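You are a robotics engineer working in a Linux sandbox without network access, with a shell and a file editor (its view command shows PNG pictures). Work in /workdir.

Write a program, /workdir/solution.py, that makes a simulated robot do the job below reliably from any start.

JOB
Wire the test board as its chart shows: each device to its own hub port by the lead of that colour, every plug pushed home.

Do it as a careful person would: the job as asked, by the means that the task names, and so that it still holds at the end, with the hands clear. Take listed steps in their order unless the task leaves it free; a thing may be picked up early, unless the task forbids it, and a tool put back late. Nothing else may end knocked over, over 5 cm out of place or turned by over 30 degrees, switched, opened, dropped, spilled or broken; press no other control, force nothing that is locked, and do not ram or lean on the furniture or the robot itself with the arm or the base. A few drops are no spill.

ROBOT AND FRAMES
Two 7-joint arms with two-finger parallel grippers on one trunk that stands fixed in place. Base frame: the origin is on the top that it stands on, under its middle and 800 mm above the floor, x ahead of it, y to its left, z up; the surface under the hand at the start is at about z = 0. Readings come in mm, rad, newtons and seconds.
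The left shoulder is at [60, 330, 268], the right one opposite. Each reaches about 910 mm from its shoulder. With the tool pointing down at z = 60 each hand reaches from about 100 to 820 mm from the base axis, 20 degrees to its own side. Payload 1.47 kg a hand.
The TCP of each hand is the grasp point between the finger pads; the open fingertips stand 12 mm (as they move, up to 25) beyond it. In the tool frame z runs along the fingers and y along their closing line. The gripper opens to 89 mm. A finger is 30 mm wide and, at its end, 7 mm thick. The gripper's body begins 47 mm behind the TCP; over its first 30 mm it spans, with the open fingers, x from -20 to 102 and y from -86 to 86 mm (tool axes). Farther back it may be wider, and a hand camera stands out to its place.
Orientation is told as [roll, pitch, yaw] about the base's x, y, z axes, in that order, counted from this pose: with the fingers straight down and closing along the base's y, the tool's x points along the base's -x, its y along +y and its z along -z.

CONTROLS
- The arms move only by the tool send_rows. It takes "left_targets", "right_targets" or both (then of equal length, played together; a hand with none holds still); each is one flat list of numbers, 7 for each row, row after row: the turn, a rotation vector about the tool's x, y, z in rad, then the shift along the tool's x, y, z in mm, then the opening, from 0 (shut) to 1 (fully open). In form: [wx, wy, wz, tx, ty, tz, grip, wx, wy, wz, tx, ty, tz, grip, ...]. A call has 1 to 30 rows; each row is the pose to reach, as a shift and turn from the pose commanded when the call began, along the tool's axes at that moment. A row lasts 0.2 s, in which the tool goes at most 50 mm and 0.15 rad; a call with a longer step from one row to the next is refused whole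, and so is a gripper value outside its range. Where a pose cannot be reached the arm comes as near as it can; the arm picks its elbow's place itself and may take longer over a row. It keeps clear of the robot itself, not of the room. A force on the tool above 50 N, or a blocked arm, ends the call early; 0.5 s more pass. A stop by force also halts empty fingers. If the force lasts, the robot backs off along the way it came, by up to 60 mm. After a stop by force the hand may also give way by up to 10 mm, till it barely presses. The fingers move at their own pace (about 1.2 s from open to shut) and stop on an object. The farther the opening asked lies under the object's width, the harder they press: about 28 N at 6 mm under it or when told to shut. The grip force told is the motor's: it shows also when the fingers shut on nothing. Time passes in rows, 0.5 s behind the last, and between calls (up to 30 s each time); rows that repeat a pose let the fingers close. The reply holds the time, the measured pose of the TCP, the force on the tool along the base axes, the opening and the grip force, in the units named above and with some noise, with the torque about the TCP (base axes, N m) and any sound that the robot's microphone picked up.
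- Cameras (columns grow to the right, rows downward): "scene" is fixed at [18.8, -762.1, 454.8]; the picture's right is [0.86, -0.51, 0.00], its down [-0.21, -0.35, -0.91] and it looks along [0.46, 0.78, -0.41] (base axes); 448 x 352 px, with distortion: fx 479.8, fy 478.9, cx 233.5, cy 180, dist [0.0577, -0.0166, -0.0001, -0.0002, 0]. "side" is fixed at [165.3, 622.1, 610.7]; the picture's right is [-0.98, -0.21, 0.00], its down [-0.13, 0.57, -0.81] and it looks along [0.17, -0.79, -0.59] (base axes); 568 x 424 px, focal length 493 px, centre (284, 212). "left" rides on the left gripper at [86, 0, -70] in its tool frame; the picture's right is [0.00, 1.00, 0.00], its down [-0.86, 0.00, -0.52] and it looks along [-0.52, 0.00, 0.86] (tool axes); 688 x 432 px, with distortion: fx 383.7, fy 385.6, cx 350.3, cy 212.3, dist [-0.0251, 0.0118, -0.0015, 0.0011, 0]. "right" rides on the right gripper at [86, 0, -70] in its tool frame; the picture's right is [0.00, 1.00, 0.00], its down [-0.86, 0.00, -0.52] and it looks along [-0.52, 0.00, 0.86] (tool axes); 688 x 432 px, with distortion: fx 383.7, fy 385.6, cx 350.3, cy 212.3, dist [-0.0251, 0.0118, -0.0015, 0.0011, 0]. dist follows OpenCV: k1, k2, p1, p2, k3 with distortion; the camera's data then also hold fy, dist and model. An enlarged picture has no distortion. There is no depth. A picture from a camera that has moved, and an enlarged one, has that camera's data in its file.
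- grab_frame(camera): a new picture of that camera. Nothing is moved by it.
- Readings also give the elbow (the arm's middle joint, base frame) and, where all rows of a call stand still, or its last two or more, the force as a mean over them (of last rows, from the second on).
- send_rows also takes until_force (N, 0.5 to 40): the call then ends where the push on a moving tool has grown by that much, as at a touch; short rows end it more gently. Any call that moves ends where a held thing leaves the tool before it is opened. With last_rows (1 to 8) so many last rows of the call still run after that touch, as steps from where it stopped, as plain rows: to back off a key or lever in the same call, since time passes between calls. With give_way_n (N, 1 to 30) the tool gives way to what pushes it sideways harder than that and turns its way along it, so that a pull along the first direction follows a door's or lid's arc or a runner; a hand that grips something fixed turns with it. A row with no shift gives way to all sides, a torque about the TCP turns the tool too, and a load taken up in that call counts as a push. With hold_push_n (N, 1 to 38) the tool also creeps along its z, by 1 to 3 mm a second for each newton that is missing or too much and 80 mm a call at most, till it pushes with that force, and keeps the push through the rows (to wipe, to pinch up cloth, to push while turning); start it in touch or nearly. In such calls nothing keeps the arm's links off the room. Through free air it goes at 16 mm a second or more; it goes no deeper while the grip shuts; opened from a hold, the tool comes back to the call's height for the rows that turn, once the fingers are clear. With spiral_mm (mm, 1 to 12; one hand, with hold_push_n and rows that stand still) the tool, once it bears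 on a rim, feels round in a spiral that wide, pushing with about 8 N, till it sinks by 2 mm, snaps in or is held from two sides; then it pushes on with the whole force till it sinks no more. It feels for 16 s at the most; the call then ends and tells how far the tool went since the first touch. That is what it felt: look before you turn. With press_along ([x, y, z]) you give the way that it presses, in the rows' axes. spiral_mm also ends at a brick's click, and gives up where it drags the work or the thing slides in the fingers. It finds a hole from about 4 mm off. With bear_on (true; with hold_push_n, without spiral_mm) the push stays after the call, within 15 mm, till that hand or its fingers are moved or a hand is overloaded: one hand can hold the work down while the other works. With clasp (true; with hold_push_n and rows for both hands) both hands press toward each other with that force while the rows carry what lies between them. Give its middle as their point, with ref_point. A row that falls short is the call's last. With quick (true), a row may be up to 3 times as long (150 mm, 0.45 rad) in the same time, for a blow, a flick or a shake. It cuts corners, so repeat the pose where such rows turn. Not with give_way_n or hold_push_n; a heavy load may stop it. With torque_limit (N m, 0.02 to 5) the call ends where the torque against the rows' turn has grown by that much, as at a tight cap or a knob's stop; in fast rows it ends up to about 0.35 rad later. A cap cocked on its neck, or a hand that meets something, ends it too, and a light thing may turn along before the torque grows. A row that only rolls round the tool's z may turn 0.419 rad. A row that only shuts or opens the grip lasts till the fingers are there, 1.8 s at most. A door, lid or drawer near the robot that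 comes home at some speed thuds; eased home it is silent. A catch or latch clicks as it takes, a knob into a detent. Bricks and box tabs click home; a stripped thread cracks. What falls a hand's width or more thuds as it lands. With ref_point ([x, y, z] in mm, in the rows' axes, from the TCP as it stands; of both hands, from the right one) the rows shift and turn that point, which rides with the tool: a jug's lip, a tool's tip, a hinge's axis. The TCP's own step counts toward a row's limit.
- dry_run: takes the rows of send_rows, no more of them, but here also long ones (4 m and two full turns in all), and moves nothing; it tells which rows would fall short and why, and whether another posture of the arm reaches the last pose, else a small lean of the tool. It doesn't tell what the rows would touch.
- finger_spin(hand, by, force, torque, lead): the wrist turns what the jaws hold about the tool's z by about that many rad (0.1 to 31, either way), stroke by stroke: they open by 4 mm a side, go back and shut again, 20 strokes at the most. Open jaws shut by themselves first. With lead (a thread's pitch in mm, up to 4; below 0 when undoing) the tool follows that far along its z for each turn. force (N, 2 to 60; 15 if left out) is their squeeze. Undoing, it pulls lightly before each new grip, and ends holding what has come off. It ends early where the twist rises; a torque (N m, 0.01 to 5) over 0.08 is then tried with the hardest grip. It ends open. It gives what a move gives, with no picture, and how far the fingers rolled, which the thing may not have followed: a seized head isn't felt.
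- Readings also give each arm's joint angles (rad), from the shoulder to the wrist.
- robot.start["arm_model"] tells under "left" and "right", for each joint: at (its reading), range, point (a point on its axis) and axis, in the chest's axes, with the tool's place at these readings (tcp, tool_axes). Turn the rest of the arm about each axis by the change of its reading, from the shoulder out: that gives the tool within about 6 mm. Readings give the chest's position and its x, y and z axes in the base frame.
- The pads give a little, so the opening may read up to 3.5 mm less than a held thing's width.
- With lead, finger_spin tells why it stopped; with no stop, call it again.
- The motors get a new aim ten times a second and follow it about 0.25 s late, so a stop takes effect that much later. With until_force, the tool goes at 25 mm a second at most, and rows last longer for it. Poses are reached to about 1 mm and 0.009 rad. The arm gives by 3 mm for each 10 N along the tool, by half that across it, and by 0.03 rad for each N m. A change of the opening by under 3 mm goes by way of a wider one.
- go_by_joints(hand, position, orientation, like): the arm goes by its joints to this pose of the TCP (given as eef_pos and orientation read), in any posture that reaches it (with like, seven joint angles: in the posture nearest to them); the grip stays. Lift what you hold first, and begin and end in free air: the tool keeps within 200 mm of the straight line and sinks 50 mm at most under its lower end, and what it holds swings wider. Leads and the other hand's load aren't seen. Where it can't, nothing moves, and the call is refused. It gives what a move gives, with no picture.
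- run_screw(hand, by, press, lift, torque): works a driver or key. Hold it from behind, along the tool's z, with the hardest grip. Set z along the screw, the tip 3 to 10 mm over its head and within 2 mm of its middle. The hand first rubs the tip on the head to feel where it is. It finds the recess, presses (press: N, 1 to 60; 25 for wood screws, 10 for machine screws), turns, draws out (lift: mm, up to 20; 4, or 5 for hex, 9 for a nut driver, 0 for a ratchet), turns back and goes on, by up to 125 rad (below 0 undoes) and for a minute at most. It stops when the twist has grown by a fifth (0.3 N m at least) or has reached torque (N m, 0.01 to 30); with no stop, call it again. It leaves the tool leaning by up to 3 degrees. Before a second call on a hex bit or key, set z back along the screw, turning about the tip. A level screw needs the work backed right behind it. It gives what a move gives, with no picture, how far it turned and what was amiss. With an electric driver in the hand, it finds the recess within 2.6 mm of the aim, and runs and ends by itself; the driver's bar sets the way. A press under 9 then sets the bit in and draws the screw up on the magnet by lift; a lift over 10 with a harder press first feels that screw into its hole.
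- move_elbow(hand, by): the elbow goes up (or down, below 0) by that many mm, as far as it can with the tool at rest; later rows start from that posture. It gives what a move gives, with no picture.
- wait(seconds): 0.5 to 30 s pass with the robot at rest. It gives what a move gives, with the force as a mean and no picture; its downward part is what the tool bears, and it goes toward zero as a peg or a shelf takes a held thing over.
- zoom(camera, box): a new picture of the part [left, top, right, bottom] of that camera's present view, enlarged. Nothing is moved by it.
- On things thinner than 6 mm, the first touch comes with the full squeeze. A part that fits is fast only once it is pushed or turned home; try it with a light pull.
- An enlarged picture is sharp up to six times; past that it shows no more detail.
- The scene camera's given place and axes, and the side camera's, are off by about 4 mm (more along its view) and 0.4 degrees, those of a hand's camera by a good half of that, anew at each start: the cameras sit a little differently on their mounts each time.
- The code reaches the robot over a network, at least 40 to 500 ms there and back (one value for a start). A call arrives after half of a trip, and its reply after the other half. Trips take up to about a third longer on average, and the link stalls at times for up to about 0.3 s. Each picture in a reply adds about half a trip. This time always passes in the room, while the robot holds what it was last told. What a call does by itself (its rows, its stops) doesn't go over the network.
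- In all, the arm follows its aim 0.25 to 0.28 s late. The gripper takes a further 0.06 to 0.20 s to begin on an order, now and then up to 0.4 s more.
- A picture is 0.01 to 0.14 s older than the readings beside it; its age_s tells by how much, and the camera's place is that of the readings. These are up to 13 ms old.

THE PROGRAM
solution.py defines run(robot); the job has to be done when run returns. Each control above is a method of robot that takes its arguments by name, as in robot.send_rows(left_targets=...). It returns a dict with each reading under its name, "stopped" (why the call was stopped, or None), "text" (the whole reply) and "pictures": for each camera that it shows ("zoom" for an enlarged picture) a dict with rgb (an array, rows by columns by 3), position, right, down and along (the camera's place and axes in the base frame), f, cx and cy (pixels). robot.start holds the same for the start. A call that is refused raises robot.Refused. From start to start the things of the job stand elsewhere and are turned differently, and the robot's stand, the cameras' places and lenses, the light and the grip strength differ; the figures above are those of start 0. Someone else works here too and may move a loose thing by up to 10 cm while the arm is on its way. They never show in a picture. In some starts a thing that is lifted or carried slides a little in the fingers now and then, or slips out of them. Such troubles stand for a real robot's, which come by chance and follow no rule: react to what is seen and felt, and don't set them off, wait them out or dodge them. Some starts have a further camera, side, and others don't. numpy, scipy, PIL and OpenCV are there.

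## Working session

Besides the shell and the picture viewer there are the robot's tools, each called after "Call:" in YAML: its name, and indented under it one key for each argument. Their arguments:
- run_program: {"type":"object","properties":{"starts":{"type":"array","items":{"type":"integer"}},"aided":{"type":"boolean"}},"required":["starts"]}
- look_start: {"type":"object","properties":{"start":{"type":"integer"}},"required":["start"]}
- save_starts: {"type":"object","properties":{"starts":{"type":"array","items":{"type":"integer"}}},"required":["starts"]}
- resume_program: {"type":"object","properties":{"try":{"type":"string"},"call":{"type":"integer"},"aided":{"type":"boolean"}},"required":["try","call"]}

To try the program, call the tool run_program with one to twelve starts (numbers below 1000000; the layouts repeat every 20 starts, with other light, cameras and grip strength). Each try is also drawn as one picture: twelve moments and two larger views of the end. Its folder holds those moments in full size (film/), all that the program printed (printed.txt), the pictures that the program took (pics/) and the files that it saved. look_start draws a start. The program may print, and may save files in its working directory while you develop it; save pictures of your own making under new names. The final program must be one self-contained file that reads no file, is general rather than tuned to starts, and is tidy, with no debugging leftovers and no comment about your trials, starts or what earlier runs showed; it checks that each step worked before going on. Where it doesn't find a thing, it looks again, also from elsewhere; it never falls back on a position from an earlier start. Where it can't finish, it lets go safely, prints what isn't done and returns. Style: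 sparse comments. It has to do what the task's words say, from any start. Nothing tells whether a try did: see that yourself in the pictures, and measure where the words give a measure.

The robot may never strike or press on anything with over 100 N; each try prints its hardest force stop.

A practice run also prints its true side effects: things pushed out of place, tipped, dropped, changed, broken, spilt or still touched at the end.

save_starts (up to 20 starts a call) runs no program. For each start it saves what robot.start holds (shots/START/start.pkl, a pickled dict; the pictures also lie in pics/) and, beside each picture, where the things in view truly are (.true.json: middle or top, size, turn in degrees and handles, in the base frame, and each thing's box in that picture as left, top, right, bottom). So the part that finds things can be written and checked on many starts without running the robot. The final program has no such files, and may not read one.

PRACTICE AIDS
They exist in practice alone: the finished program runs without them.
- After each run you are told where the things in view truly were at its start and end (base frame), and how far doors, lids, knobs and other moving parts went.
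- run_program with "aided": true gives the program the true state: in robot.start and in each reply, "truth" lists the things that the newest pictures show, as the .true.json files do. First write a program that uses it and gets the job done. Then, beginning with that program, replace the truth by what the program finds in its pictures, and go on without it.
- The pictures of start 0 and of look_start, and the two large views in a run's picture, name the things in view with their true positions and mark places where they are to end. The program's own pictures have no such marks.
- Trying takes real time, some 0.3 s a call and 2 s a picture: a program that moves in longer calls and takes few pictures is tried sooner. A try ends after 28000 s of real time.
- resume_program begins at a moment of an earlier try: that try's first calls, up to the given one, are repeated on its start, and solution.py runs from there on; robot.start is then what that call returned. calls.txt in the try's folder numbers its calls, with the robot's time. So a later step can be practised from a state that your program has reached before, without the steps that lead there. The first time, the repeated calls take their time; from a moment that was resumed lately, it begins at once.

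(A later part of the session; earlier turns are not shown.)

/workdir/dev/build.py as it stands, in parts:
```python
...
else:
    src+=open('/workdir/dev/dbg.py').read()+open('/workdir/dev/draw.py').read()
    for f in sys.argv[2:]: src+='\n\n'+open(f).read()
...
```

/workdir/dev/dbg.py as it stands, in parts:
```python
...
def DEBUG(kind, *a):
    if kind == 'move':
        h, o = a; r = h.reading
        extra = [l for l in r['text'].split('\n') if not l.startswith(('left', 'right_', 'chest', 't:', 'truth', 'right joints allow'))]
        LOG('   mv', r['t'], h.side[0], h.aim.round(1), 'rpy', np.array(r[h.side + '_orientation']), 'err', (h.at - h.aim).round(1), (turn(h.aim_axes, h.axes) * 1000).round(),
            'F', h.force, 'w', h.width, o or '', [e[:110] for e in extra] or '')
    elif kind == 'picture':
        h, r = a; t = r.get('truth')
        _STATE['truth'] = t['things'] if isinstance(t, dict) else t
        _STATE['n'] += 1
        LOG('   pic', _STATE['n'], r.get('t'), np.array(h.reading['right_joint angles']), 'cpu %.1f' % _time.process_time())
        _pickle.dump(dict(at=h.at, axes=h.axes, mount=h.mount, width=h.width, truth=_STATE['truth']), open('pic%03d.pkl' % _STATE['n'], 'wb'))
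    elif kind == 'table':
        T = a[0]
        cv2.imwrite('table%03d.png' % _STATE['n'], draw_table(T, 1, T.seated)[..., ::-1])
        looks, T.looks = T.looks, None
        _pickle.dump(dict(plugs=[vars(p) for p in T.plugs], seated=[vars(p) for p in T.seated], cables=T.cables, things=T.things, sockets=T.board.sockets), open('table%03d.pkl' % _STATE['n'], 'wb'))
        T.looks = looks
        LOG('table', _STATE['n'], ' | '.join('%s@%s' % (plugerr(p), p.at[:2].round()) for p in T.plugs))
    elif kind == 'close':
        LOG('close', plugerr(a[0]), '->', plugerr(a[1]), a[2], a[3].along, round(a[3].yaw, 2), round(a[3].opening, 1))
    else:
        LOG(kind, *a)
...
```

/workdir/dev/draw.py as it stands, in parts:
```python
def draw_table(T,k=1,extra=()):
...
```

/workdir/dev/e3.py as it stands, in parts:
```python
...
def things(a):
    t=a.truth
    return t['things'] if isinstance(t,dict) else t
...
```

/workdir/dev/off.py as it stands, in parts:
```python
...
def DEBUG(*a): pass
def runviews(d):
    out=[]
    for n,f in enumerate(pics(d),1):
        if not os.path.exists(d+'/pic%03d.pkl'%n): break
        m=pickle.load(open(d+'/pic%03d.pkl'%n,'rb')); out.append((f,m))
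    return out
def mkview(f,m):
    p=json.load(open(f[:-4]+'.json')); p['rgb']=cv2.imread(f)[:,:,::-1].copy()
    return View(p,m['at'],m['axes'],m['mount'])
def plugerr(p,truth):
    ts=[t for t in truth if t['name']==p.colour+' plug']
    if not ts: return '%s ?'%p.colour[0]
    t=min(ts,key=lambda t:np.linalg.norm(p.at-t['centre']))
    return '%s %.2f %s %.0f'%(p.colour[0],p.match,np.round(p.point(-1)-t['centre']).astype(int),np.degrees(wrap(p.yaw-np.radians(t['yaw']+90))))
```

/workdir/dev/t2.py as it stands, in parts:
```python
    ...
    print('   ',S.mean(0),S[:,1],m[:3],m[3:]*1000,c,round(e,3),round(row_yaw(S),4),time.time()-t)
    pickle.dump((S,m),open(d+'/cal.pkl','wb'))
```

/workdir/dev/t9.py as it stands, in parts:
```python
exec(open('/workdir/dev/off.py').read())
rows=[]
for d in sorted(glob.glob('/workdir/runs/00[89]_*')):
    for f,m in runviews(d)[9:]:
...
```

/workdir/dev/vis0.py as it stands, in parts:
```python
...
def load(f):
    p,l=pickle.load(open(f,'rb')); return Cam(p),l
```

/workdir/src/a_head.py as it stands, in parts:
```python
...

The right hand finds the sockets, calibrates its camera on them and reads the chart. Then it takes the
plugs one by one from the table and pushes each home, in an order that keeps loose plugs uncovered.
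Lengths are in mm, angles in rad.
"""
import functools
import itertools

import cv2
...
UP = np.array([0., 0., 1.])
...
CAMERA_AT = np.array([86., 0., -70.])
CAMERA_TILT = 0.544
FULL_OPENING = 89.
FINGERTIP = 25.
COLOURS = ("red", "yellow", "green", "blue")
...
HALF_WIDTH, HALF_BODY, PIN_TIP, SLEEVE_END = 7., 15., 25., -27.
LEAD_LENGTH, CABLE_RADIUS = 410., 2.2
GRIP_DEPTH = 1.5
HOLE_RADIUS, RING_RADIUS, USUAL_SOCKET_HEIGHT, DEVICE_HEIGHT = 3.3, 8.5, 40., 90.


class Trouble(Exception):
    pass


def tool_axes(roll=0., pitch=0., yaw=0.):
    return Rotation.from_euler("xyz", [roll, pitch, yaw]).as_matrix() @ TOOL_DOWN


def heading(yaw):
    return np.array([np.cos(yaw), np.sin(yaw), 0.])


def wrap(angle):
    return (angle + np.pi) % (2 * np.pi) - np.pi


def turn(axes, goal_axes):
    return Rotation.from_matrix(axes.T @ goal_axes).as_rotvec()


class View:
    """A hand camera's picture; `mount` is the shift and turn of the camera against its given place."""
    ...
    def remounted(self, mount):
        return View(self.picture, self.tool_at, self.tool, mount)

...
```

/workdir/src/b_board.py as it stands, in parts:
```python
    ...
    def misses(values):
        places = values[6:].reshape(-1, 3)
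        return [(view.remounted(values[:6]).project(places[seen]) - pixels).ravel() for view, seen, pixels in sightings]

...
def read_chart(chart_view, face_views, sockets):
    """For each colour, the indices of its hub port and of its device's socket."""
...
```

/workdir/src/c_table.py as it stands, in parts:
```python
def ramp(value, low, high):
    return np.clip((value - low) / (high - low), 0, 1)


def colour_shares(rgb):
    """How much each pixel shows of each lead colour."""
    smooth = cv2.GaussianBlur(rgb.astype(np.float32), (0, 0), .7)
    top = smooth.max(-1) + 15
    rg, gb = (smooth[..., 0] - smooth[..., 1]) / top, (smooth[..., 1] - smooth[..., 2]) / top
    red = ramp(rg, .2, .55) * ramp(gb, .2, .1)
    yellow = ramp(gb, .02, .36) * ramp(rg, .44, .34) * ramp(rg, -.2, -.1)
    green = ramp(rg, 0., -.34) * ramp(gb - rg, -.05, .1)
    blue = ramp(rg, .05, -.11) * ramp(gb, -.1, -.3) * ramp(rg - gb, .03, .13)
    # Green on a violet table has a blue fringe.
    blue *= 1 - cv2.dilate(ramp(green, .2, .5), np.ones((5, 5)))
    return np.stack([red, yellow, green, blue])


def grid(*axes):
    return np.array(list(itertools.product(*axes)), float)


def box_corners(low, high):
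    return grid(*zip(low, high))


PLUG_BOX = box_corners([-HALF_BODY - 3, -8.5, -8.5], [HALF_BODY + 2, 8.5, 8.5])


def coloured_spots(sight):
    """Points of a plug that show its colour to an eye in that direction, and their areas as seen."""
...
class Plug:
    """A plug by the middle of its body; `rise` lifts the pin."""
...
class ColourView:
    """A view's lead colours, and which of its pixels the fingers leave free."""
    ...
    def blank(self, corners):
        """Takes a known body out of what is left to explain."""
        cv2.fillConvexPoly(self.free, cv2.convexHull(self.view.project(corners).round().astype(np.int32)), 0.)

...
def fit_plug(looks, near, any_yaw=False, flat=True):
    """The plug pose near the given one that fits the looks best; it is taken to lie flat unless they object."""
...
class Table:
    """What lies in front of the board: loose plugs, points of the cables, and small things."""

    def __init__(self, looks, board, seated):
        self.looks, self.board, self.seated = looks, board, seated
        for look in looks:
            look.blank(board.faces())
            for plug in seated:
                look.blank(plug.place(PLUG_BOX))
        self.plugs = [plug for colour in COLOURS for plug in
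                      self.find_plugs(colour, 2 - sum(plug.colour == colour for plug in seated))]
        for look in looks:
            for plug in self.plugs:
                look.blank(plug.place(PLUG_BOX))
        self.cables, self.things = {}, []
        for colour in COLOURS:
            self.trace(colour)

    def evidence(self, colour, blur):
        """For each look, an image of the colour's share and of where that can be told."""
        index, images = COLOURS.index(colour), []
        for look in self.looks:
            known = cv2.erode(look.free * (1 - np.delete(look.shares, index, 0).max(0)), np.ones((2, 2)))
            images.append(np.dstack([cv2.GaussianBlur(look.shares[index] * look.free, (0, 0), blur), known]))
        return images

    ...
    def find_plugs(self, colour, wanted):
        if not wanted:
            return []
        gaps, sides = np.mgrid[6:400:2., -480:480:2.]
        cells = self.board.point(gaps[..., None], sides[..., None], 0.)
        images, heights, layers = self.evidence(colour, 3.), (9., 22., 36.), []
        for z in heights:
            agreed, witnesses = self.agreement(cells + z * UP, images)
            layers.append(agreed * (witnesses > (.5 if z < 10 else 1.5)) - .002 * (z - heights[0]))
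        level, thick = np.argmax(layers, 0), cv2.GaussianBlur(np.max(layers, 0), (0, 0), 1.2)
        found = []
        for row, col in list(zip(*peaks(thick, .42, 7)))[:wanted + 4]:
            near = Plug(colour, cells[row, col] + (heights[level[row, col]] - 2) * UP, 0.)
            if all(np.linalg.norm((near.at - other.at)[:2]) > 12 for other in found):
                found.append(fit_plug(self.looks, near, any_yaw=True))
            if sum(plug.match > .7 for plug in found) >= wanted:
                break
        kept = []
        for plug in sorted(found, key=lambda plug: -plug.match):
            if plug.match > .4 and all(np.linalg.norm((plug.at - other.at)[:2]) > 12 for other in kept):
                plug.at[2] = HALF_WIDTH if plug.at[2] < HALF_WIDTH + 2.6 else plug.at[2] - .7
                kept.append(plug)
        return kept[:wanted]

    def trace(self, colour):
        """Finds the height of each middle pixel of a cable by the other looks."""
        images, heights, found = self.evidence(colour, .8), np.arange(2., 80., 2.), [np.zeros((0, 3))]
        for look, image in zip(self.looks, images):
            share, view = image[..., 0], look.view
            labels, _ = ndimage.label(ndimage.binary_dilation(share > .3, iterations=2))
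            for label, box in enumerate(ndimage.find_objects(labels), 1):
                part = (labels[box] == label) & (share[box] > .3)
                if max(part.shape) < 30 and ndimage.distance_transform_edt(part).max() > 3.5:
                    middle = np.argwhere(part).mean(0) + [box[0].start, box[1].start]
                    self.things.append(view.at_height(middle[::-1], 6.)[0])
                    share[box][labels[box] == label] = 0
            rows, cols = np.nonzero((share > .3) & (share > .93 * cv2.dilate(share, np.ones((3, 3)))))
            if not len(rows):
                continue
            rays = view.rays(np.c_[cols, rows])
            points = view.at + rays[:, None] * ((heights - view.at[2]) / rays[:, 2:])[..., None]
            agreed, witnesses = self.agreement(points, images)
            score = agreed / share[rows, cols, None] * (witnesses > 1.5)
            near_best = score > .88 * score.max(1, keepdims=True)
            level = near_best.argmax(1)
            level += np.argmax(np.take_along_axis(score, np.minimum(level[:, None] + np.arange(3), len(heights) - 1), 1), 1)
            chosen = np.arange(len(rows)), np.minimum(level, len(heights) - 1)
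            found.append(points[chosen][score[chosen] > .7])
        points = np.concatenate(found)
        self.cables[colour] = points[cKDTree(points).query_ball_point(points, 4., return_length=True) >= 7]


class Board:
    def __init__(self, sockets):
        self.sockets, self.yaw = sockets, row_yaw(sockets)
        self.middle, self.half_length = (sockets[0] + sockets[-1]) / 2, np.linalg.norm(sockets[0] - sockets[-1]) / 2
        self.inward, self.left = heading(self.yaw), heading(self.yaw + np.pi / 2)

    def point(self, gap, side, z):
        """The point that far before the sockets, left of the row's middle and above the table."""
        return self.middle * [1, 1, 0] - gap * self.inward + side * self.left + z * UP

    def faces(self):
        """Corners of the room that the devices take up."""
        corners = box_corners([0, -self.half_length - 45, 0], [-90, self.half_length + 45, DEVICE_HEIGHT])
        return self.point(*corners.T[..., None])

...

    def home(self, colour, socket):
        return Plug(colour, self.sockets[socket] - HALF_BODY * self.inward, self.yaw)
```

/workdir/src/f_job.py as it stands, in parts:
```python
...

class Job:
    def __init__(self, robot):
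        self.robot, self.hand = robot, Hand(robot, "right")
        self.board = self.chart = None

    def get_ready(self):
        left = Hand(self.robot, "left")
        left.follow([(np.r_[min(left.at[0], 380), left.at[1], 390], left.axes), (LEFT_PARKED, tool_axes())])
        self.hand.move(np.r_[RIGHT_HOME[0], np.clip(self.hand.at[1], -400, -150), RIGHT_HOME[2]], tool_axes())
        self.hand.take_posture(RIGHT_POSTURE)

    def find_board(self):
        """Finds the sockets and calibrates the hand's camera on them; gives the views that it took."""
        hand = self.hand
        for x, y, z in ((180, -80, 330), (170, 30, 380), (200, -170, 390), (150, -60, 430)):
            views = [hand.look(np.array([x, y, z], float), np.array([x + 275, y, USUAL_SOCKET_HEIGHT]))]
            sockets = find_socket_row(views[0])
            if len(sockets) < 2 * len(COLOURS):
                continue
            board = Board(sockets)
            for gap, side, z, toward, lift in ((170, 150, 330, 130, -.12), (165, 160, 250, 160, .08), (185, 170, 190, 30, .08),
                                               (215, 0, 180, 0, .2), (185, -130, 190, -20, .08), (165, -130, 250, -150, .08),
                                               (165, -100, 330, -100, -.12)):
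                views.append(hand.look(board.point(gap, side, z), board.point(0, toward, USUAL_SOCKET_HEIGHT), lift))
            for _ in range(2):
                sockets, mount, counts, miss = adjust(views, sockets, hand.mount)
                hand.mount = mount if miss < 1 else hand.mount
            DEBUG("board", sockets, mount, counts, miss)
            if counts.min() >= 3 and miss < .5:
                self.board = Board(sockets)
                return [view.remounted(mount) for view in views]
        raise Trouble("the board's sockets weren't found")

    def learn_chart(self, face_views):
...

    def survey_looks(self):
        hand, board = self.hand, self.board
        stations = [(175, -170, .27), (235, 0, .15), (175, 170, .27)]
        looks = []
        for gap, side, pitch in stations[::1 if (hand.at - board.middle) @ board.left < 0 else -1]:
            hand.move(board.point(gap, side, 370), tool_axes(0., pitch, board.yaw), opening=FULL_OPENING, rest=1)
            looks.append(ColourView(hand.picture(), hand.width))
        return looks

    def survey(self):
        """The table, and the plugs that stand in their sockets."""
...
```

```bash
cd /workdir; cp -r src dev/src_v1; python3 - <<'E'
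import re
def sub(f,a,b):
    s=open(f).read(); assert s.count(a)==1,(f,a,s.count(a)); open(f,'w').write(s.replace(a,b))
sub('src/a_head.py','''The right hand finds the sockets, calibrates its camera on them and reads the chart. Then it takes the
plugs one by one from the table and pushes each home, in an order that keeps loose plugs uncovered.
Lengths are in mm, angles in rad.
"""
import functools
import itertools
''','''The right hand finds the sockets, calibrates its camera on them and reads the chart. Then it wires lead by
lead: it lifts the lead clear by one plug, lays the other end on a free spot, and pushes both plugs home.
Lengths are in mm, angles in rad.
"""
import collections
import itertools
''')
sub('src/a_head.py','''class Trouble(Exception):
    pass
''','''class Trouble(Exception):
    """The job can't go on."""


class Mishap(Exception):
    """A step failed; the job goes on from a new look."""
''')
sub('src/a_head.py','''FULL_OPENING = 89.
''','''RIGHT_SHOULDER, LEFT_SHOULDER = np.array([60., -330., 268.]), np.array([60., 330., 268.])
FULL_OPENING = 89.
''')
sub('src/c_table.py','''    smooth = cv2.GaussianBlur(rgb.astype(np.float32), (0, 0), .7)
    top = smooth.max(-1) + 15
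    rg, gb = (smooth[..., 0] - smooth[..., 1]) / top, (smooth[..., 1] - smooth[..., 2]) / top
    red = ramp(rg, .2, .55) * ramp(gb, .2, .1)
    yellow = ramp(gb, .02, .36) * ramp(rg, .44, .34) * ramp(rg, -.2, -.1)
    green = ramp(rg, 0., -.34) * ramp(gb - rg, -.05, .1)
''','''    rg, gb = tints(cv2.GaussianBlur(rgb.astype(np.float32), (0, 0), .7))
    # Violet glare takes the warmth out of what lies in it.
    warmth = gb - .6 * np.minimum(tints(cv2.medianBlur(rgb, 71).astype(np.float32))[1] + .15, 0)
    red = ramp(rg, .2, .55) * ramp(warmth, .2, .1)
    yellow = ramp(warmth, .02, .36) * ramp(rg, .44, .34) * ramp(rg, -.2, -.1)
    green = ramp(rg, 0., -.34) * ramp(gb - rg, -.05, .1)
''')
sub('src/c_table.py','''def colour_shares(rgb):''','''def tints(rgb):
    top = rgb.max(-1) + 15
    return (rgb[..., 0] - rgb[..., 1]) / top, (rgb[..., 1] - rgb[..., 2]) / top


def colour_shares(rgb):''')
sub('src/c_table.py','''def grid(*axes):''','''def level_distance(a, b):
    return np.linalg.norm((a - b)[..., :2], axis=-1)


def grid(*axes):''')
sub('src/c_table.py','''    """What lies in front of the board: loose plugs, points of the cables, and small things."""

    def __init__(self, looks, board, seated):
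        self.looks, self.board, self.seated = looks, board, seated
        for look in looks:
            look.blank(board.faces())
            for plug in seated:
                look.blank(plug.place(PLUG_BOX))
        self.plugs = [plug for colour in COLOURS for plug in
                      self.find_plugs(colour, 2 - sum(plug.colour == colour for plug in seated))]
        for look in looks:
            for plug in self.plugs:
                look.blank(plug.place(PLUG_BOX))
        self.cables, self.things = {}, []
        for colour in COLOURS:
            self.trace(colour)
''','''    """What lies in front of the board: plugs (the seated ones by socket), points of the cables, and small things."""

    def __init__(self, looks, board, seated):
        self.looks, self.board, self.seated = looks, board, seated
        for look in looks:
            look.blank(board.faces())
            for plug in seated.values():
                look.blank(plug.place(PLUG_BOX))
        self.loose = {colour: self.find_plugs(colour, 2 - sum(plug.colour == colour for plug in seated.values()))
                      for colour in COLOURS}
        self.plugs = list(itertools.chain(seated.values(), *self.loose.values()))
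        for look in looks:
            for plug in self.plugs:
                look.blank(plug.place(PLUG_BOX))
        self.cables, self.blobs = {}, []
        for colour in COLOURS:
            self.trace(colour)
        self.things = [blob for blob in self.blobs if sum(level_distance(blob, other) < 10 for other in self.blobs) > 1
                       and all(level_distance(blob, plug.at) > 35 for plug in self.plugs)]
''')
sub('src/c_table.py','self.things.append(view.at_height','self.blobs.append(view.at_height')
sub('src/c_table.py','all(np.linalg.norm((near.at - other.at)[:2]) > 12 for other in found)','all(level_distance(near.at, other.at) > 12 for other in found)')
sub('src/c_table.py','all(np.linalg.norm((plug.at - other.at)[:2]) > 12 for other in kept)','all(level_distance(plug.at, other.at) > 12 for other in kept)')
sub('src/c_table.py','''        self.cables[colour] = points[cKDTree(points).query_ball_point(points, 4., return_length=True) >= 7]
''','''        self.cables[colour] = points[cKDTree(points).query_ball_point(points, 4., return_length=True) >= 7]

    def room(self, points, moving):
        """How far the points are from all that lies here, but for the moving plugs and their cable."""
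        bodies = [cable for colour, cable in self.cables.items() if colour != moving[0].colour]
        bodies += [plug.place(PLUG_TOP) for plug in self.plugs if plug not in moving]
        bodies += [thing + 20 * heading(yaw)[None] for thing in self.things for yaw in range(6)]
        return cKDTree(np.concatenate(bodies + [np.zeros((1, 3))])[:, :2]).query(points[..., :2])[0]
''')
sub('src/c_table.py','''[HALF_BODY + 2, 8.5, 8.5])
''','''[HALF_BODY + 2, 8.5, 8.5])
PLUG_TOP = grid(np.arange(SLEEVE_END, PIN_TIP, 2.), np.linspace(-1, 1, 5), [1.])
PLUG_TOP[:, 1:] *= np.select([PLUG_TOP[:, :1] < -HALF_BODY, PLUG_TOP[:, :1] > HALF_BODY], [4.5, 2.5], HALF_WIDTH)
''')
sub('src/c_table.py','''heading(self.yaw + np.pi / 2)

    def point(self, gap, side, z):''','''heading(self.yaw + np.pi / 2)
        sides = np.linspace(-1, 1, 81) * (self.half_length + 85)
        self.spots = self.point(*grid(np.arange(70, 201, 10), sides, [HALF_WIDTH]).T[..., None])

    def point(self, gap, side, z):''')
sub('src/c_table.py','''    def home(self, colour, socket):
        return Plug(colour, self.sockets[socket] - HALF_BODY * self.inward, self.yaw)
''','''    def side(self, points):
        return (points - self.middle) @ self.left

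    def home(self, colour, socket):
        return Plug(colour, self.sockets[socket] - HALF_BODY * self.inward, self.yaw)

    def spanned(self, pairs, points, margin):
        """Which points lie within the arcs that leads make between these pairs of sockets."""
        within = np.zeros(np.shape(points)[:-1], bool)
        back = np.maximum(self.gap(points) - HALF_BODY + SLEEVE_END, 0)
        for pair in pairs:
            ends = self.side(self.sockets[list(pair)])
            half = np.ptp(ends) / 2
            depth = .96 * np.sqrt(max((LEAD_LENGTH / 2) ** 2 - half ** 2, 0))
            within |= np.hypot((self.side(points) - ends.mean()) / (half + margin), back / (depth + margin)) < 1
        return within
''')
E
cat > src/d_hand.py <<'E'


class Hand:
    """One arm. Rows count from the commanded pose, which is tracked here and drawn toward the measured one."""

    def __init__(self, robot, side):
        self.robot, self.side, self.reading = robot, side, robot.start
        self.aim, self.aim_axes, self.opening = self.at, self.axes, min(self.width, FULL_OPENING)
        self.mount, self.sounds = np.zeros(6), ""

    @property
    def at(self):
        return np.array(self.reading[self.side + "_eef_pos"], float)

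    @property
    def axes(self):
        return tool_axes(*self.reading[self.side + "_orientation"])

    @property
    def width(self):
        return float(self.reading[self.side + "_grip_width"])

    @property
    def force(self):
        return np.linalg.norm(self.reading[self.side + "_wrist_force"])

    @property
    def joints(self):
        return np.array(self.reading[self.side + "_joint angles"], float)

    def trust_reading(self, share=1.):
        self.aim = self.aim + share * (self.at - self.aim)
        self.aim_axes = self.aim_axes @ Rotation.from_rotvec(share * turn(self.aim_axes, self.axes)).as_matrix()

    def targets(self, poses):
        rows = [np.r_[turn(self.aim_axes, axes), (at - self.aim) @ self.aim_axes, self.opening / FULL_OPENING]
                for at, axes in poses]
        return {self.side + "_targets": np.concatenate(rows).tolist()}

    def steps(self, path, step, angle):
        poses, (at, axes) = [], (self.aim, self.aim_axes)
        for goal, goal_axes in path:
            rotation = turn(axes, goal_axes)
            count = int(max(1, np.ceil(np.linalg.norm(goal - at) / step), np.ceil(np.linalg.norm(rotation) / angle)))
            poses += [(at + share * (goal - at), axes @ Rotation.from_rotvec(share * rotation).as_matrix())
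                      for share in np.arange(1, count + 1) / count]
            at, axes = poses[-1]
        return poses

    def reaches(self, path):
        return "fall short" not in self.robot.dry_run(**self.targets(self.steps(path, 100., .3)[-30:]))["text"]

    def follow(self, path, step=45., rest=0, opening=None, **options):
        """Goes through the poses of the path and tells whether it got to the end."""
        self.opening = self.opening if opening is None else opening
        poses = self.steps(path, step, .13)
        poses += poses[-1:] * rest
        for first in range(0, len(poses), 30):
            rows = poses[first:first + 30]
            self.reading = self.robot.send_rows(**self.targets(rows), **options)
            self.aim, self.aim_axes = rows[-1]
            self.sounds += "".join(line for line in self.reading["text"].splitlines() if line.startswith("heard"))
            DEBUG("move", self, options)
            if self.reading["stopped"] or "hold_push_n" in options or "out of reach" in self.reading["text"]:
                self.trust_reading()
                return False
        if self.force < 3:
            self.trust_reading(.5)
        return True

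    def move(self, at, axes=None, **options):
        return self.follow([(np.asarray(at, float), self.aim_axes if axes is None else axes)], **options)

    def grip(self, opening):
        self.move(self.aim, opening=opening)

    def take_posture(self, joints):
        try:
            self.reading = self.robot.go_by_joints(hand=self.side, position=self.at.tolist(), like=joints,
                                                   orientation=self.reading[self.side + "_orientation"])
        except self.robot.Refused:
            return
        self.trust_reading()
        DEBUG("posture", self.joints)

    def picture(self):
        reply = self.robot.grab_frame(camera=self.side)
        DEBUG("picture", self, reply)
        return View(reply["pictures"][self.side], self.at, self.axes, self.mount)

    def look(self, camera_at, target, lift=0.):
        """A picture from that place, with the target `lift` below its middle."""
        way = target - camera_at
        axes = tool_axes(0., CAMERA_TILT - np.arctan2(np.hypot(*way[:2]), -way[2]) - lift, np.arctan2(way[1], way[0]))
        self.move(camera_at - axes @ CAMERA_AT, axes, rest=2)
        return self.picture()
E
cat > src/e_plan.py <<'E'


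class Grasp:
    """How the fingers take a plug: `along` it from its middle, `skew` off its yaw, with `slack` to spare."""

    def __init__(self, plug, along=-5., skew=0., slack=11.):
        self.plug, self.along, self.skew, self.slack = plug, along, skew, slack
        self.yaw, self.opening = plug.yaw + skew, 2 * HALF_WIDTH / np.cos(skew) + 30 * np.tan(abs(skew)) + slack
        self.tips, self.axes = plug.point(along) - GRIP_DEPTH * UP, tool_axes(yaw=self.yaw)
        self.at = self.tips + FINGERTIP * UP
        self.above = self.at + HOVER * UP

    def of(self, plug):
        return Grasp(plug, self.along, self.skew, self.slack)

    def holding(self, plug):
        """The tool's pose that has the held plug at the place of this one."""
        return Grasp(plug, self.along).at, tool_axes(yaw=plug.yaw)

    def in_the_way(self, points):
        """Which points the fingers would meet, or shut in, on their way down."""
        ahead, aside, depth = ((points - self.tips) @ self.axes).T
        return (abs(ahead) < 17) & (abs(aside) < self.opening / 2 + np.where(depth > -10, 8, 15)) & (depth < -1)

    def clears(self, board):
        half = self.opening / 2
        parts = [box_corners([-15, -half - 14, 0], [15, half + 14, 58]),
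                 box_corners([-15, -half - 45, 58], [15, half + 45, 72]), box_corners([-20, -62, 72], [102, 62, 73])]
        corners = self.tips + np.concatenate(parts) * [1, 1, -1] @ self.axes.T
        return not np.any((board.gap(corners) < 3) & (corners[:, 2] < DEVICE_HEIGHT))


def obstacles(table, plug):
    """Points on the tops of all that lies about a plug, but for its own cable's end."""
    points = [other.place(PLUG_TOP) for other in table.plugs if other is not plug]
    points += [other.place(grid(SLEEVE_END - np.arange(0., 20.), [-2, 2], [1]))
               for other in table.seated.values() if other is not plug]
    for colour, cable in table.cables.items():
        along, aside, above = ((cable - plug.at) @ plug.axes.T).T
        own = (colour == plug.colour) & (along < 20) & (along > -45) & (abs(aside) < 8) & (above < 8)
        points += [cable[~own] + side * CABLE_RADIUS * plug.axes[1] + CABLE_RADIUS * UP for side in (-1, 1)]
    points = np.concatenate(points)
    return points[level_distance(points, plug.at) < 70]


def grasps(table, plug, tolerance):
    """Ways to take the plug with at most so many points in their way, the best first."""
    points, ways = obstacles(table, plug), []
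    toward_board = np.sign(wrap(table.board.yaw - plug.yaw))
    for along, skew, slack in itertools.product((-5., -10.), (0., .17, .34), (11., 5.)):
        grasp = Grasp(plug, along, toward_board * skew, slack)
        count = grasp.in_the_way(points).sum()
        if count <= tolerance and grasp.clears(table.board):
            ways.append((count + 2 * (along != -5) + 20 * skew + (slack != 11), grasp))
    return [grasp for _, grasp in sorted(ways, key=lambda way: way[0])]


def lead_orders(table, chart):
    """Orders for the loose leads, first those that lay least of them under leads that are wired."""
    board = table.board
    loose = [colour for colour in COLOURS if table.loose[colour] and not set(chart[colour]) & set(table.seated)]

    def burial(colour, later):
        arcs = [pair for other, pair in chart.items() if other != colour and other not in later]
        plugs = np.array([plug.at for plug in table.loose[colour]])
        lead, open_spots = np.r_[plugs, table.cables[colour]], board.spots[~board.spanned(arcs, board.spots, ARC_MARGIN)]
        way_out = level_distance(plugs[:, None], open_spots).min(initial=300) * board.spanned(arcs, plugs, ARC_MARGIN).all()
        snares = any(level_distance(lead, thing).min() < 60 for thing in table.things)
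        return board.spanned(arcs, lead, 15).mean() * (1 + 4 * snares) + way_out / 200

    costs = {(colour, later): burial(colour, later) for colour in loose for count in range(len(loose))
             for later in map(frozenset, itertools.combinations(set(loose) - {colour}, count))}
    return sorted(itertools.permutations(loose),
                  key=lambda order: sum(costs[colour, frozenset(order[i + 1:])] for i, colour in enumerate(order)))


def resting_place(table, plug, near, arcs=()):
    """A free place to lay a plug down, near the given point and outside these arcs."""
    board = table.board
    spots = board.spots[~board.spanned(arcs, board.spots, ARC_MARGIN + 6)]
    if not len(spots):
        return None
    room = np.min([table.room(spots + along * board.inward, [plug]) for along in (-25, 0, 20)], 0)
    spot = spots[np.argmax(np.minimum(room, 45) - .12 * level_distance(spots, near))]
    way = spot - plug.point(-150)
    return Plug(plug.colour, spot, board.yaw + np.clip(wrap(np.arctan2(way[1], way[0]) - board.yaw), -.5, .5))


def landing(table, colour, pair):
    """The socket for a lead's held plug, and the place with most room for its other plug."""
    board, best = table.board, []
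    moving = [plug for plug in table.plugs if plug.colour == colour]
    for socket, other in (pair, pair[::-1]):
        spans = board.side(board.spots) - board.side(board.sockets[socket])
        sense = np.sign(board.side(board.sockets[other]) - board.side(board.sockets[socket]))
        fit = (sense * spans > 130) & (sense * spans < 290) & (board.gap(board.spots) > 95)
        for spot, span in zip(board.spots[fit], spans[fit]):
            best.append((socket, other, Plug(colour, spot, board.yaw + 1.4 * np.arcsin(span / LEAD_LENGTH))))
    room = table.room(np.array([[plug.point(along) for along in (-35, 0, 30)] for _, _, plug in best]), moving).min(1)
    way = [level_distance(plug.at, board.sockets[other] - 110 * board.inward) for _, other, plug in best]
    socket, _, plug = best[np.argmax(np.minimum(room, 65) - .15 * np.array(way))]
    return socket, plug


def leaning(tips, yaw):
    """The pose with the fingertips at that point; the tool leans outward where it can't reach upright."""
    out = (tips - RIGHT_SHOULDER) * [1, 1, 0]
    far = np.linalg.norm(out)
    lean = np.clip((np.hypot(far - 76, tips[2]) - 580) / 200, 0, .9)
    axes = Rotation.from_rotvec(lean * np.cross(out / far, UP)).as_matrix() @ tool_axes(yaw=yaw)
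    return tips - FINGERTIP * axes[:, 2], axes


def drawn_back(start, yaw, back, z):
    """The point that far behind `start` at that height, or as far as the robot's own body leaves room."""
    for distance in np.arange(back, 0, -3):
        point = start - distance * heading(yaw)
        if all(level_distance(point, body) > radius for body, radius in KEEP_OFF):
            return np.r_[point[:2], z]
    return np.r_[start[:2] - min(back, 0) * heading(yaw)[:2], z]


def lifting_path(table, grasp, arcs):
    """Peels the cable off the table without dragging it, till the other plug hangs free."""
    board, plug = table.board, grasp.plug
    path = [leaning(drawn_back(grasp.tips, plug.yaw, back, grasp.tips[2] + rise), grasp.yaw) for rise, back in PEEL]
    other = next((other for other in table.loose[plug.colour] if other is not plug), plug)
    over = other.at + 40 * board.inward
    # A plug within a wired lead's arc is drawn out backward.
    back = max(220 - board.gap(over), 50) if board.spanned(arcs, other.at, 0) else 50
    return path + [leaning(drawn_back(over, board.yaw, back, 410), board.yaw),
                   leaning(drawn_back(over, board.yaw, back - 30, HANGING_HEIGHT), board.yaw)]


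def laying_path(board, start, place):
    """Brings the hanging plug over its place, sets it down and pays the cable out behind it."""
    over = place.point(9) + HANGING_OFFSET * board.inward
    points = [drawn_back(over, place.yaw, back, z) for z, back in LAY]
    return [leaning(point, board.yaw) for point in [*np.linspace(start, points[0], 6)[1:], *points[1:]]]
E
python3 - <<'E'
s=open('/workdir/dev/src_v1/f_job.py').read()
head=s[s.index('    def find_board(self):'):s.index('    def survey_looks(self):')]
new='''

class Job:
    def __init__(self, robot):
        self.robot, self.hand = robot, Hand(robot, "right")
        self.board = self.chart = self.table = None
        self.latched, self.pressed = set(), set()
        self.misses, self.moved_aside = [], collections.Counter()

    def get_ready(self):
        left = Hand(self.robot, "left")
        left.follow([(np.r_[min(left.at[0], 380), left.at[1], 390], left.axes), (LEFT_PARKED, tool_axes())])
        self.hand.move(np.r_[RIGHT_HOME[0], np.clip(self.hand.at[1], -400, -150), RIGHT_HOME[2]], tool_axes())
        if abs(self.hand.joints[-1] - RIGHT_POSTURE[-1]) > np.pi:
            self.hand.take_posture(RIGHT_POSTURE)

'''+head+'''    def survey(self, attempt):
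        """Looks at the table from three places, which differ from attempt to attempt."""
        hand, board = self.hand, self.board
        back, aside = SURVEY_SHIFTS[attempt % len(SURVEY_SHIFTS)]
        looks, seated = [], {}
        for gap, side, pitch in SURVEY_STATIONS[::1 if board.side(hand.at) < 0 else -1]:
            hand.move(board.point(gap + back, side + aside, 370), tool_axes(0., pitch, board.yaw), opening=FULL_OPENING, rest=1)
            looks.append(ColourView(hand.picture(), hand.width))
            if side == 0 and (abs(hand.joints[2]) > .6 or abs(hand.joints[0] - RIGHT_POSTURE[0]) > .8):
                hand.take_posture(RIGHT_POSTURE)
        for colour, pair in self.chart.items():
            for socket in pair:
                home = board.home(colour, socket)
                plug = fit_plug(looks, home, flat=False)
                along, aside, above = home.axes @ (plug.at - home.at)
                DEBUG("seat?", colour, socket, round(plug.match, 2), np.array([along, aside, above]))
                if plug.match > (0 if socket in self.latched else .4) and -11 < along < 5 and abs(aside) < 4 and abs(above) < 7:
                    seated[socket] = plug
                if socket not in seated or along + above / 2 < (-4.5 if socket in self.pressed else -2.6):
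                    self.latched.discard(socket)
        self.table = Table(looks, board, seated)
        DEBUG("table", self.table)

    def arcs(self):
        """The pairs of sockets that are joined."""
        return [pair for pair in self.chart.values() if set(pair) <= set(self.table.seated)]

    def missed(self, plug):
        return sum(other.colour == plug.colour and level_distance(other.at, plug.at) < 15 for other in self.misses)

    def choose(self, plugs, tolerance):
        """The grasp for the handiest of these plugs, or None."""
        def bother(plug):
            return (2 * self.missed(plug) + (plug.at[2] > HALF_WIDTH) + self.board.spanned(self.arcs(), plug.at, 10)
                    + self.board.side(plug.at) / 500)

        for plug in sorted(plugs, key=bother):
            if self.missed(plug) < 2 + tolerance // 20:
                ways = grasps(self.table, plug, tolerance)
                skip = self.missed(plug) % max(len(ways), 1)
                for grasp in ways[skip:] + ways[:skip]:
                    if self.hand.reaches([(grasp.above + 60 * UP, grasp.axes), (grasp.at, grasp.axes)]):
                        return grasp
        return None

    def guarded(self, path, step=20., limit=4.):
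        """Goes along the path unless something is in the way or holds the lead back."""
        if not self.hand.follow(path, step, until_force=limit):
            self.latched.clear()
            raise Mishap("the hand was stopped")

    def holds_plug(self):
        return abs(self.hand.width - 2 * HALF_WIDTH) < 1.3

    def take(self, grasp):
        """Looks closely and grips the plug; gives the grasp as it was made."""
        hand, plug = self.hand, grasp.plug
        self.misses.append(plug)
        if not hand.follow([(grasp.above + 60 * UP, grasp.axes), (grasp.above, grasp.axes)], opening=grasp.opening, rest=2):
            raise Mishap("the plug is out of reach")
        close = fit_plug([ColourView(hand.picture(), hand.width)], plug)
        DEBUG("close", plug, close, grasp)
        if close.match < .4 or np.linalg.norm(close.at - plug.at) > 6:
            raise Mishap("the plug isn't where it was seen")
        made = grasp.of(close if plug.at[2] < 30 else Plug(plug.colour, close.at, plug.yaw))
        hand.move(made.at + 50 * UP, made.axes)
        self.guarded([(made.at + 12 * UP, made.axes)], step=5., limit=3.)
        hand.trust_reading()
        self.guarded([(made.at, made.axes)], step=4., limit=3.)
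        hand.grip(0.)
        if not self.holds_plug():
            hand.grip(grasp.opening)
            raise Mishap("the plug isn't held")
        return grasp

    def let_go(self):
        hand = self.hand
        hand.move(hand.at, opening=hand.opening)
        hand.grip(max(hand.opening, 24.))
        back = self.board.inward * (self.board.gap(hand.at) < 30)
        hand.follow([(hand.aim - 3 * back, hand.aim_axes), (hand.aim - 6 * back + 70 * UP, hand.aim_axes)], step=20.)

    def raised(self):
        """The hand's pose lifted over the seated plugs and clear of the devices."""
        hand = self.hand
        at = hand.aim + max(CARRY - hand.aim[2], 0.) * UP
        return at - max(0., 50 - self.board.gap(at)) * self.board.inward, hand.aim_axes

    def lay_down(self, grasp, place):
        hand = self.hand
        at, axes = grasp.holding(place)
        if not hand.follow([self.raised(), (at + 60 * UP, axes)], step=20., until_force=7.):
            at, axes = np.r_[self.raised()[0][:2], at[2]], hand.aim_axes
        hand.move(at + UP, axes, step=8., until_force=3.)
        self.let_go()

    def push_home(self, home, axes):
        """Pushes the held plug into the socket before it; tells whether it went in."""
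        hand, inward = self.hand, self.board.inward
        hand.sounds = ""
        if not hand.move(home - 4 * inward, axes, step=2., until_force=10.):
            hand.move(hand.at - inward)
            hand.move(hand.aim, rest=2, hold_push_n=22, spiral_mm=5, press_along=[-1, 0, 0])
            if "snap" not in hand.sounds and (home - hand.at) @ inward > 5:
                return False
        if "snap" not in hand.sounds:
            hand.move(hand.aim + ((home - hand.aim) @ inward + 8) * inward, step=2., until_force=25.)
        DEBUG("seated", hand.sounds, hand.at - home)
        return "snap" in hand.sounds or (home - hand.at) @ inward < 5

    def plug_in(self, grasp, socket):
        hand, inward = self.hand, self.board.inward
        home, axes = grasp.holding(self.board.home(grasp.plug.colour, socket))
        self.guarded([self.raised(), (np.r_[(home - 30 * inward)[:2], CARRY], axes), (home - 24 * inward, axes)], step=12.)
        hand.move(home - 18 * inward, step=3., rest=1)
        hand.trust_reading()
        if not self.holds_plug():
            raise Mishap("the plug was lost")
        if not self.push_home(home, axes):
            hand.move(hand.at - 15 * inward, step=4.)
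            raise Mishap("the plug didn't find its socket")
        self.let_go()
        self.pressed.discard(socket)
        if "snap" in hand.sounds:
            self.latched.add(socket)

    def seated_grasp(self, socket):
        seen = self.table.seated[socket]
        home = self.board.home(seen.colour, socket)
        return Grasp(Plug(seen.colour, home.point(min((seen.at - home.at) @ home.axes[0] + 1, 0)), home.yaw), along=-7., slack=9.)

    def press(self, socket):
        """Takes a plug that stands in its socket and pushes it till it stops."""
        hand, inward = self.hand, self.board.inward
        grasp = self.take(self.seated_grasp(socket))
        home, _ = grasp.holding(self.board.home(grasp.plug.colour, socket))
        hand.move(hand.aim + ((home - hand.aim) @ inward + 8) * inward, step=2., until_force=25.)
        DEBUG("pressed", socket, hand.at - home)
        if (home - hand.at) @ inward < 2.5:
            self.latched.add(socket)
            self.pressed.add(socket)
        self.let_go()

    def connect(self, grasp, socket=None):
        """Takes the plug to the socket; with none given, first lifts its lead out and lays it anew."""
        table, board, hand = self.table, self.board, self.hand
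        plug, near = grasp.plug, grasp.plug.at
        self.take(grasp)
        try:
            if plug.at[2] > 30 and board.gap(plug.at) < 30:
                hand.move(hand.aim - 22 * board.inward, step=2., until_force=20.)
                grasp = grasp.of(Plug(plug.colour, plug.point(-22), plug.yaw))
            if socket is None:
                socket, place = landing(table, plug.colour, self.chart[plug.colour])
                DEBUG("landing", socket, place.at, round(place.yaw, 2))
                self.guarded(lifting_path(table, grasp, self.arcs()))
                self.guarded(laying_path(board, hand.aim + FINGERTIP * hand.aim_axes[:, 2], place))
                near = board.sockets[socket] - 90 * board.inward
            self.plug_in(grasp, socket)
        except Mishap:
            if self.holds_plug():
                self.lay_down(grasp, resting_place(table, plug, near))
            raise

    def move_aside(self, order):
        """Lays a plug out of the way where wiring the first lead would leave a later one none to take it by."""
        table, board = self.table, self.board
        for i, colour in enumerate(order[1:], 1):
            plugs = table.loose[colour]
            soon, in_the_end = (self.arcs() + [self.chart[other] for other in order[:count]] for count in (1, i))
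            if self.moved_aside[colour] > 1 or not all(board.spanned(soon, plug.at, ARC_MARGIN) for plug in plugs):
                continue
            places = [(plug, resting_place(table, plug, plug.at, in_the_end)) for plug in plugs]
            places = [(level_distance(plug.at, place.at), plug, place) for plug, place in places if place]
            for way, plug, place in sorted(places, key=lambda entry: entry[0])[:1]:
                grasp = self.choose([plug], TOLERANCES[0]) if way < 190 else None
                if grasp:
                    DEBUG("STEP aside", colour, plug.at, place.at)
                    self.moved_aside[colour] += 1
                    self.lay_down(self.take(grasp), place)
                    return True
        return False

    def advance(self, patient):
        """Does the next step, if it sees one; while `patient`, only one that undoes nothing and touches nothing else."""
        table = self.table
        empty = {colour: [socket for socket in pair if socket not in table.seated] for colour, pair in self.chart.items()}
        begun = [colour for colour in COLOURS if len(empty[colour]) == 1]
        for tolerance in TOLERANCES[:1 if patient else None]:
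            for colour in begun:
                grasp = self.choose(table.loose[colour], tolerance)
                if grasp:
                    DEBUG("STEP second", colour, grasp.plug.at, empty[colour])
                    self.connect(grasp, empty[colour][0])
                    return True
            if begun and patient:
                return False
            for socket, plug in table.seated.items():
                if plug.colour in begun and self.missed(plug) < 2:
                    DEBUG("STEP unplug", socket)
                    self.connect(self.seated_grasp(socket))
                    return True
            tried = set()
            for order in lead_orders(table, self.chart):
                if order and order[0] not in tried:
                    tried.add(order[0])
                    grasp = self.choose(table.loose[order[0]], tolerance)
                    if grasp:
                        DEBUG("STEP first", order, grasp.plug.at)
                        if not self.move_aside(order):
                            self.connect(grasp)
                        return True
        for socket in set(table.seated) - self.latched:
            DEBUG("STEP press", socket)
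            self.press(socket)
            return True
        return False

    def wire(self):
        idle = 0
        for _ in range(45):
            self.survey(idle)
            if len(self.latched) == len(self.board.sockets):
                return
            try:
                idle = 0 if self.advance(patient=idle == 0) else idle + 1
            except Mishap as mishap:
                DEBUG("MISHAP", mishap)
                self.let_go()
            if idle > len(SURVEY_SHIFTS):
                raise Trouble("no plug that is left can be taken")
        raise Trouble("too many attempts failed")

    def undone(self):
        if not self.chart:
            return "no lead is wired"
        colours = [colour for colour, pair in self.chart.items() if not set(pair) <= self.latched]
        return "not wired for certain: " + ", ".join(colours)


def run(robot):
    job = Job(robot)
    try:
        job.get_ready()
        job.learn_chart(job.find_board())
        job.wire()
        print("All four leads are wired as the chart shows, every plug pushed home.")
    except (Trouble, robot.Refused) as trouble:
        print(f"Stopped, {trouble}; {job.undone()}.")
'''
open('/workdir/src/f_job.py','w').write(new)
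s=open('/workdir/src/a_head.py').read()
s=s.replace('''8.5, 40., 90.
''','''8.5, 40., 90.

LEFT_PARKED, RIGHT_HOME = np.array([300., 420., 420.]), np.array([300., -150., 390.])
RIGHT_POSTURE = [1., -.5, 0., 2.1, .1, 1.65, -2.2]
KEEP_OFF = ((LEFT_SHOULDER, 235.), (RIGHT_SHOULDER, 190.), (np.zeros(3), 185.))
SURVEY_STATIONS = ((175, -170, .27), (235, 0, .15), (175, 170, .27))
SURVEY_SHIFTS = ((0, 0), (-30, 55), (25, -55))
HOVER, CARRY, ARC_MARGIN = 95., 100., 35.
TOLERANCES = (5, 40, 150)

# Heights of a held plug, each with how far back it has gone: while its lead is peeled off, and laid down.
HANGING_HEIGHT, HANGING_OFFSET = 525., 64.
PEEL = ((40, 10), (80, 32), (120, 62), (160, 98), (220, 125), (320, 95))
LAY = ((HANGING_HEIGHT, -15), (475, -15), (425, 40), (330, 135), (240, 230))
''')
open('/workdir/src/a_head.py','w').write(s)
s=open('/workdir/dev/dbg.py').read()
s=s.replace("draw_table(T, 1, T.seated)","draw_table(T, 1)").replace("plugs=[vars(p) for p in T.plugs], seated=[vars(p) for p in T.seated]","plugs=[vars(p) for c in T.loose.values() for p in c], seated={k:vars(p) for k,p in T.seated.items()}").replace("for p in T.plugs))","for c in T.loose.values() for p in c), 'things', [t.round() for t in T.things][:4])")
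s=s.replace("a[2], a[3].along, round(a[3].yaw, 2), round(a[3].opening, 1))","a[2].along, round(a[2].yaw, 2), round(a[2].opening, 1))").replace("'F', h.force,","'F', np.array(r[h.side+'_wrist_force']),").replace("e[:110]","e[:200]")
open('/workdir/dev/dbg.py','w').write(s)
E
cat > dev/t10.py <<'E'
exec(open('/workdir/dev/off.py').read())
import time
CH={'red':(2,6),'yellow':(3,0),'green':(4,1),'blue':(5,7)}
class T0(Table):
    def __init__(s,f):
        d=pickle.load(open(f,'rb')); s.board=Board(d['sockets']); mk=lambda v:Plug(v['colour'],v['at'],v['yaw'])
        P=[mk(v) for v in d['plugs']]; s.seated={}; s.plugs=P; s.loose={c:[p for p in P if p.colour==c] for c in COLOURS}; s.cables=d['cables']
        s.things=[b for b in d['things'] if sum(level_distance(b,o)<10 for o in d['things'])>1 and all(level_distance(b,p.at)>35 for p in P)]
seen=set()
for f in sorted(glob.glob('/workdir/runs/00[789]*/table012.pkl')):
    k=int(f.split('start')[1].split('/')[0])%20
    if k in seen: continue
    seen.add(k); T=T0(f); t=time.time(); O=lead_orders(T,CH)
    s,pl=landing(T,O[0][0],CH[O[0][0]])
    Y=min(T.loose['yellow'],key=lambda p:p.at[1]); r=resting_place(T,Y,Y.at,[CH[c] for c in O[0][:O[0].index('yellow')]])
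    print(k,[''.join(c[0] for c in o) for o in O[:4]],s,pl.at.round(),round(pl.yaw,2),'Y',Y.at.round(),'->',r.at.round(),round(r.yaw,2),len(T.things),'%.2f'%(time.time()-t))
for d in ('009_start0','009_start12','009_start58','009_start20'):
    V=runviews('/workdir/runs/'+d); so,mount=pickle.load(open('/workdir/runs/'+d+'/cal.pkl','rb')); B=Board(so)
    views=[mkview(f,m).remounted(mount) for f,m in V[:9]]
    print(read_chart(views[8],views[:8],so))
    looks=[ColourView(mkview(f,m),m['width']) for f,m in V[-3:]]
    seated={}
    for c,pair in CH.items():
        for s in pair:
            p=fit_plug(looks,B.home(c,s),flat=False)
            if p.match>.4 and np.linalg.norm(p.at-B.home(c,s).at)<6: seated[s]=p
    t=time.time(); T=Table(looks,B,seated); print(sorted(seated),[plugerr(p,V[-2][1]['truth']) for c in T.loose.values() for p in c],[t.round() for t in T.things],time.time()-t)
E
python3 dev/t10.py
```

```text
0 ['ybrg', 'brgy', 'gybr', 'rgyb'] 3 [354. 242.   7.] 1.07 Y [ 387. -277.    7.] -> [ 384. -277.    7.] -0.17 2 0.06
1 ['brgy', 'bryg', 'rgyb', 'rgby'] 7 [ 344. -114.    7.] 0.6 Y [ 351. -311.    7.] -> [ 354. -323.    7.] 0.26 4 0.04
12 ['brgy', 'rgyb', 'bryg', 'rygb'] 7 [ 344. -114.    7.] 0.6 Y [ 358. -281.    7.] -> [ 353. -323.    7.] -0.5 2 0.04
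13 ['brgy', 'rgyb', 'rgby', 'rbgy'] 7 [345. -64.   7.] 0.6 Y [ 364. -267.    7.] -> [ 365. -274.    7.] -0.42 4 0.05
14 ['brgy', 'rgyb', 'bryg', 'rgby'] 7 [ 356. -238.    7.] 0.52 Y [ 302. -396.    8.] -> [ 296. -409.    7.] -0.5 4 0.04
18 ['rgyb', 'gybr', 'ybrg', 'brgy'] 6 [344.  -6.   7.] 0.69 Y [ 293. -253.    8.] -> [ 295. -270.    7.] -0.48 2 0.05
3 ['brgy', 'bryg', 'bgry', 'gbry'] 7 [ 345. -115.    7.] 0.6 Y [ 314. -277.    7.] -> [ 295. -309.    7.] 0.35 2 0.04
7 ['brgy', 'bryg', 'rgyb', 'ybrg'] 7 [ 346. -130.    7.] 0.54 Y [ 291. -289.    7.] -> [ 276. -301.    7.] -0.46 4 0.05
2 ['brgy', 'gybr', 'rgyb', 'gbry'] 7 [ 355. -130.    7.] 0.55 Y [ 323. -285.    7.] -> [ 325. -316.    7.] 0.24 2 0.04
19 ['brgy', 'bryg', 'rgyb', 'ybrg'] 7 [344. -65.   7.] 0.6 Y [ 327. -237.    7.] -> [ 324. -267.    7.] -0.46 4 0.04
{'red': (2, 6), 'yellow': (3, 0), 'green': (4, 1), 'blue': (5, 7)}
[1, 2, 3, 4, 5, 6] ['y 0.72 [-1 -1  0] -1', 'b 0.74 [0 0 0] -1'] [array([161., 211.,   6.]), array([162., 211.,   6.])] 0.9747657775878906
{'red': (2, 6), 'yellow': (3, 0), 'green': (4, 1), 'blue': (5, 7)}
[1, 2, 3, 5, 6] ['y 0.71 [-1  0  0] -1', 'g 0.69 [-2  0  0] 1', 'b 0.82 [-1  0  0] -1'] [array([161., 217.,   6.]), array([161., 217.,   6.])] 2.5147595405578613
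{'red': (2, 6), 'yellow': (3, 0), 'green': (4, 1), 'blue': (5, 7)}
[1, 2, 3, 4, 5, 6] ['y 0.69 [ 0 -1  0] -1', 'b 0.76 [ 1 -1  0] -1'] [array([163., 216.,   6.]), array([163., 217.,   6.])] 1.5322461128234863
{'red': (2, 6), 'yellow': (3, 0), 'green': (4, 1), 'blue': (5, 7)}
[1, 2, 4, 5, 6, 7] ['y 0.75 [-1  0  0] -1', 'y 0.71 [0 0 0] 0'] [array([253.,  13.,   6.]), array([253.,  14.,   6.]), array([253.,  14.,   6.])] 0.7768709659576416
```

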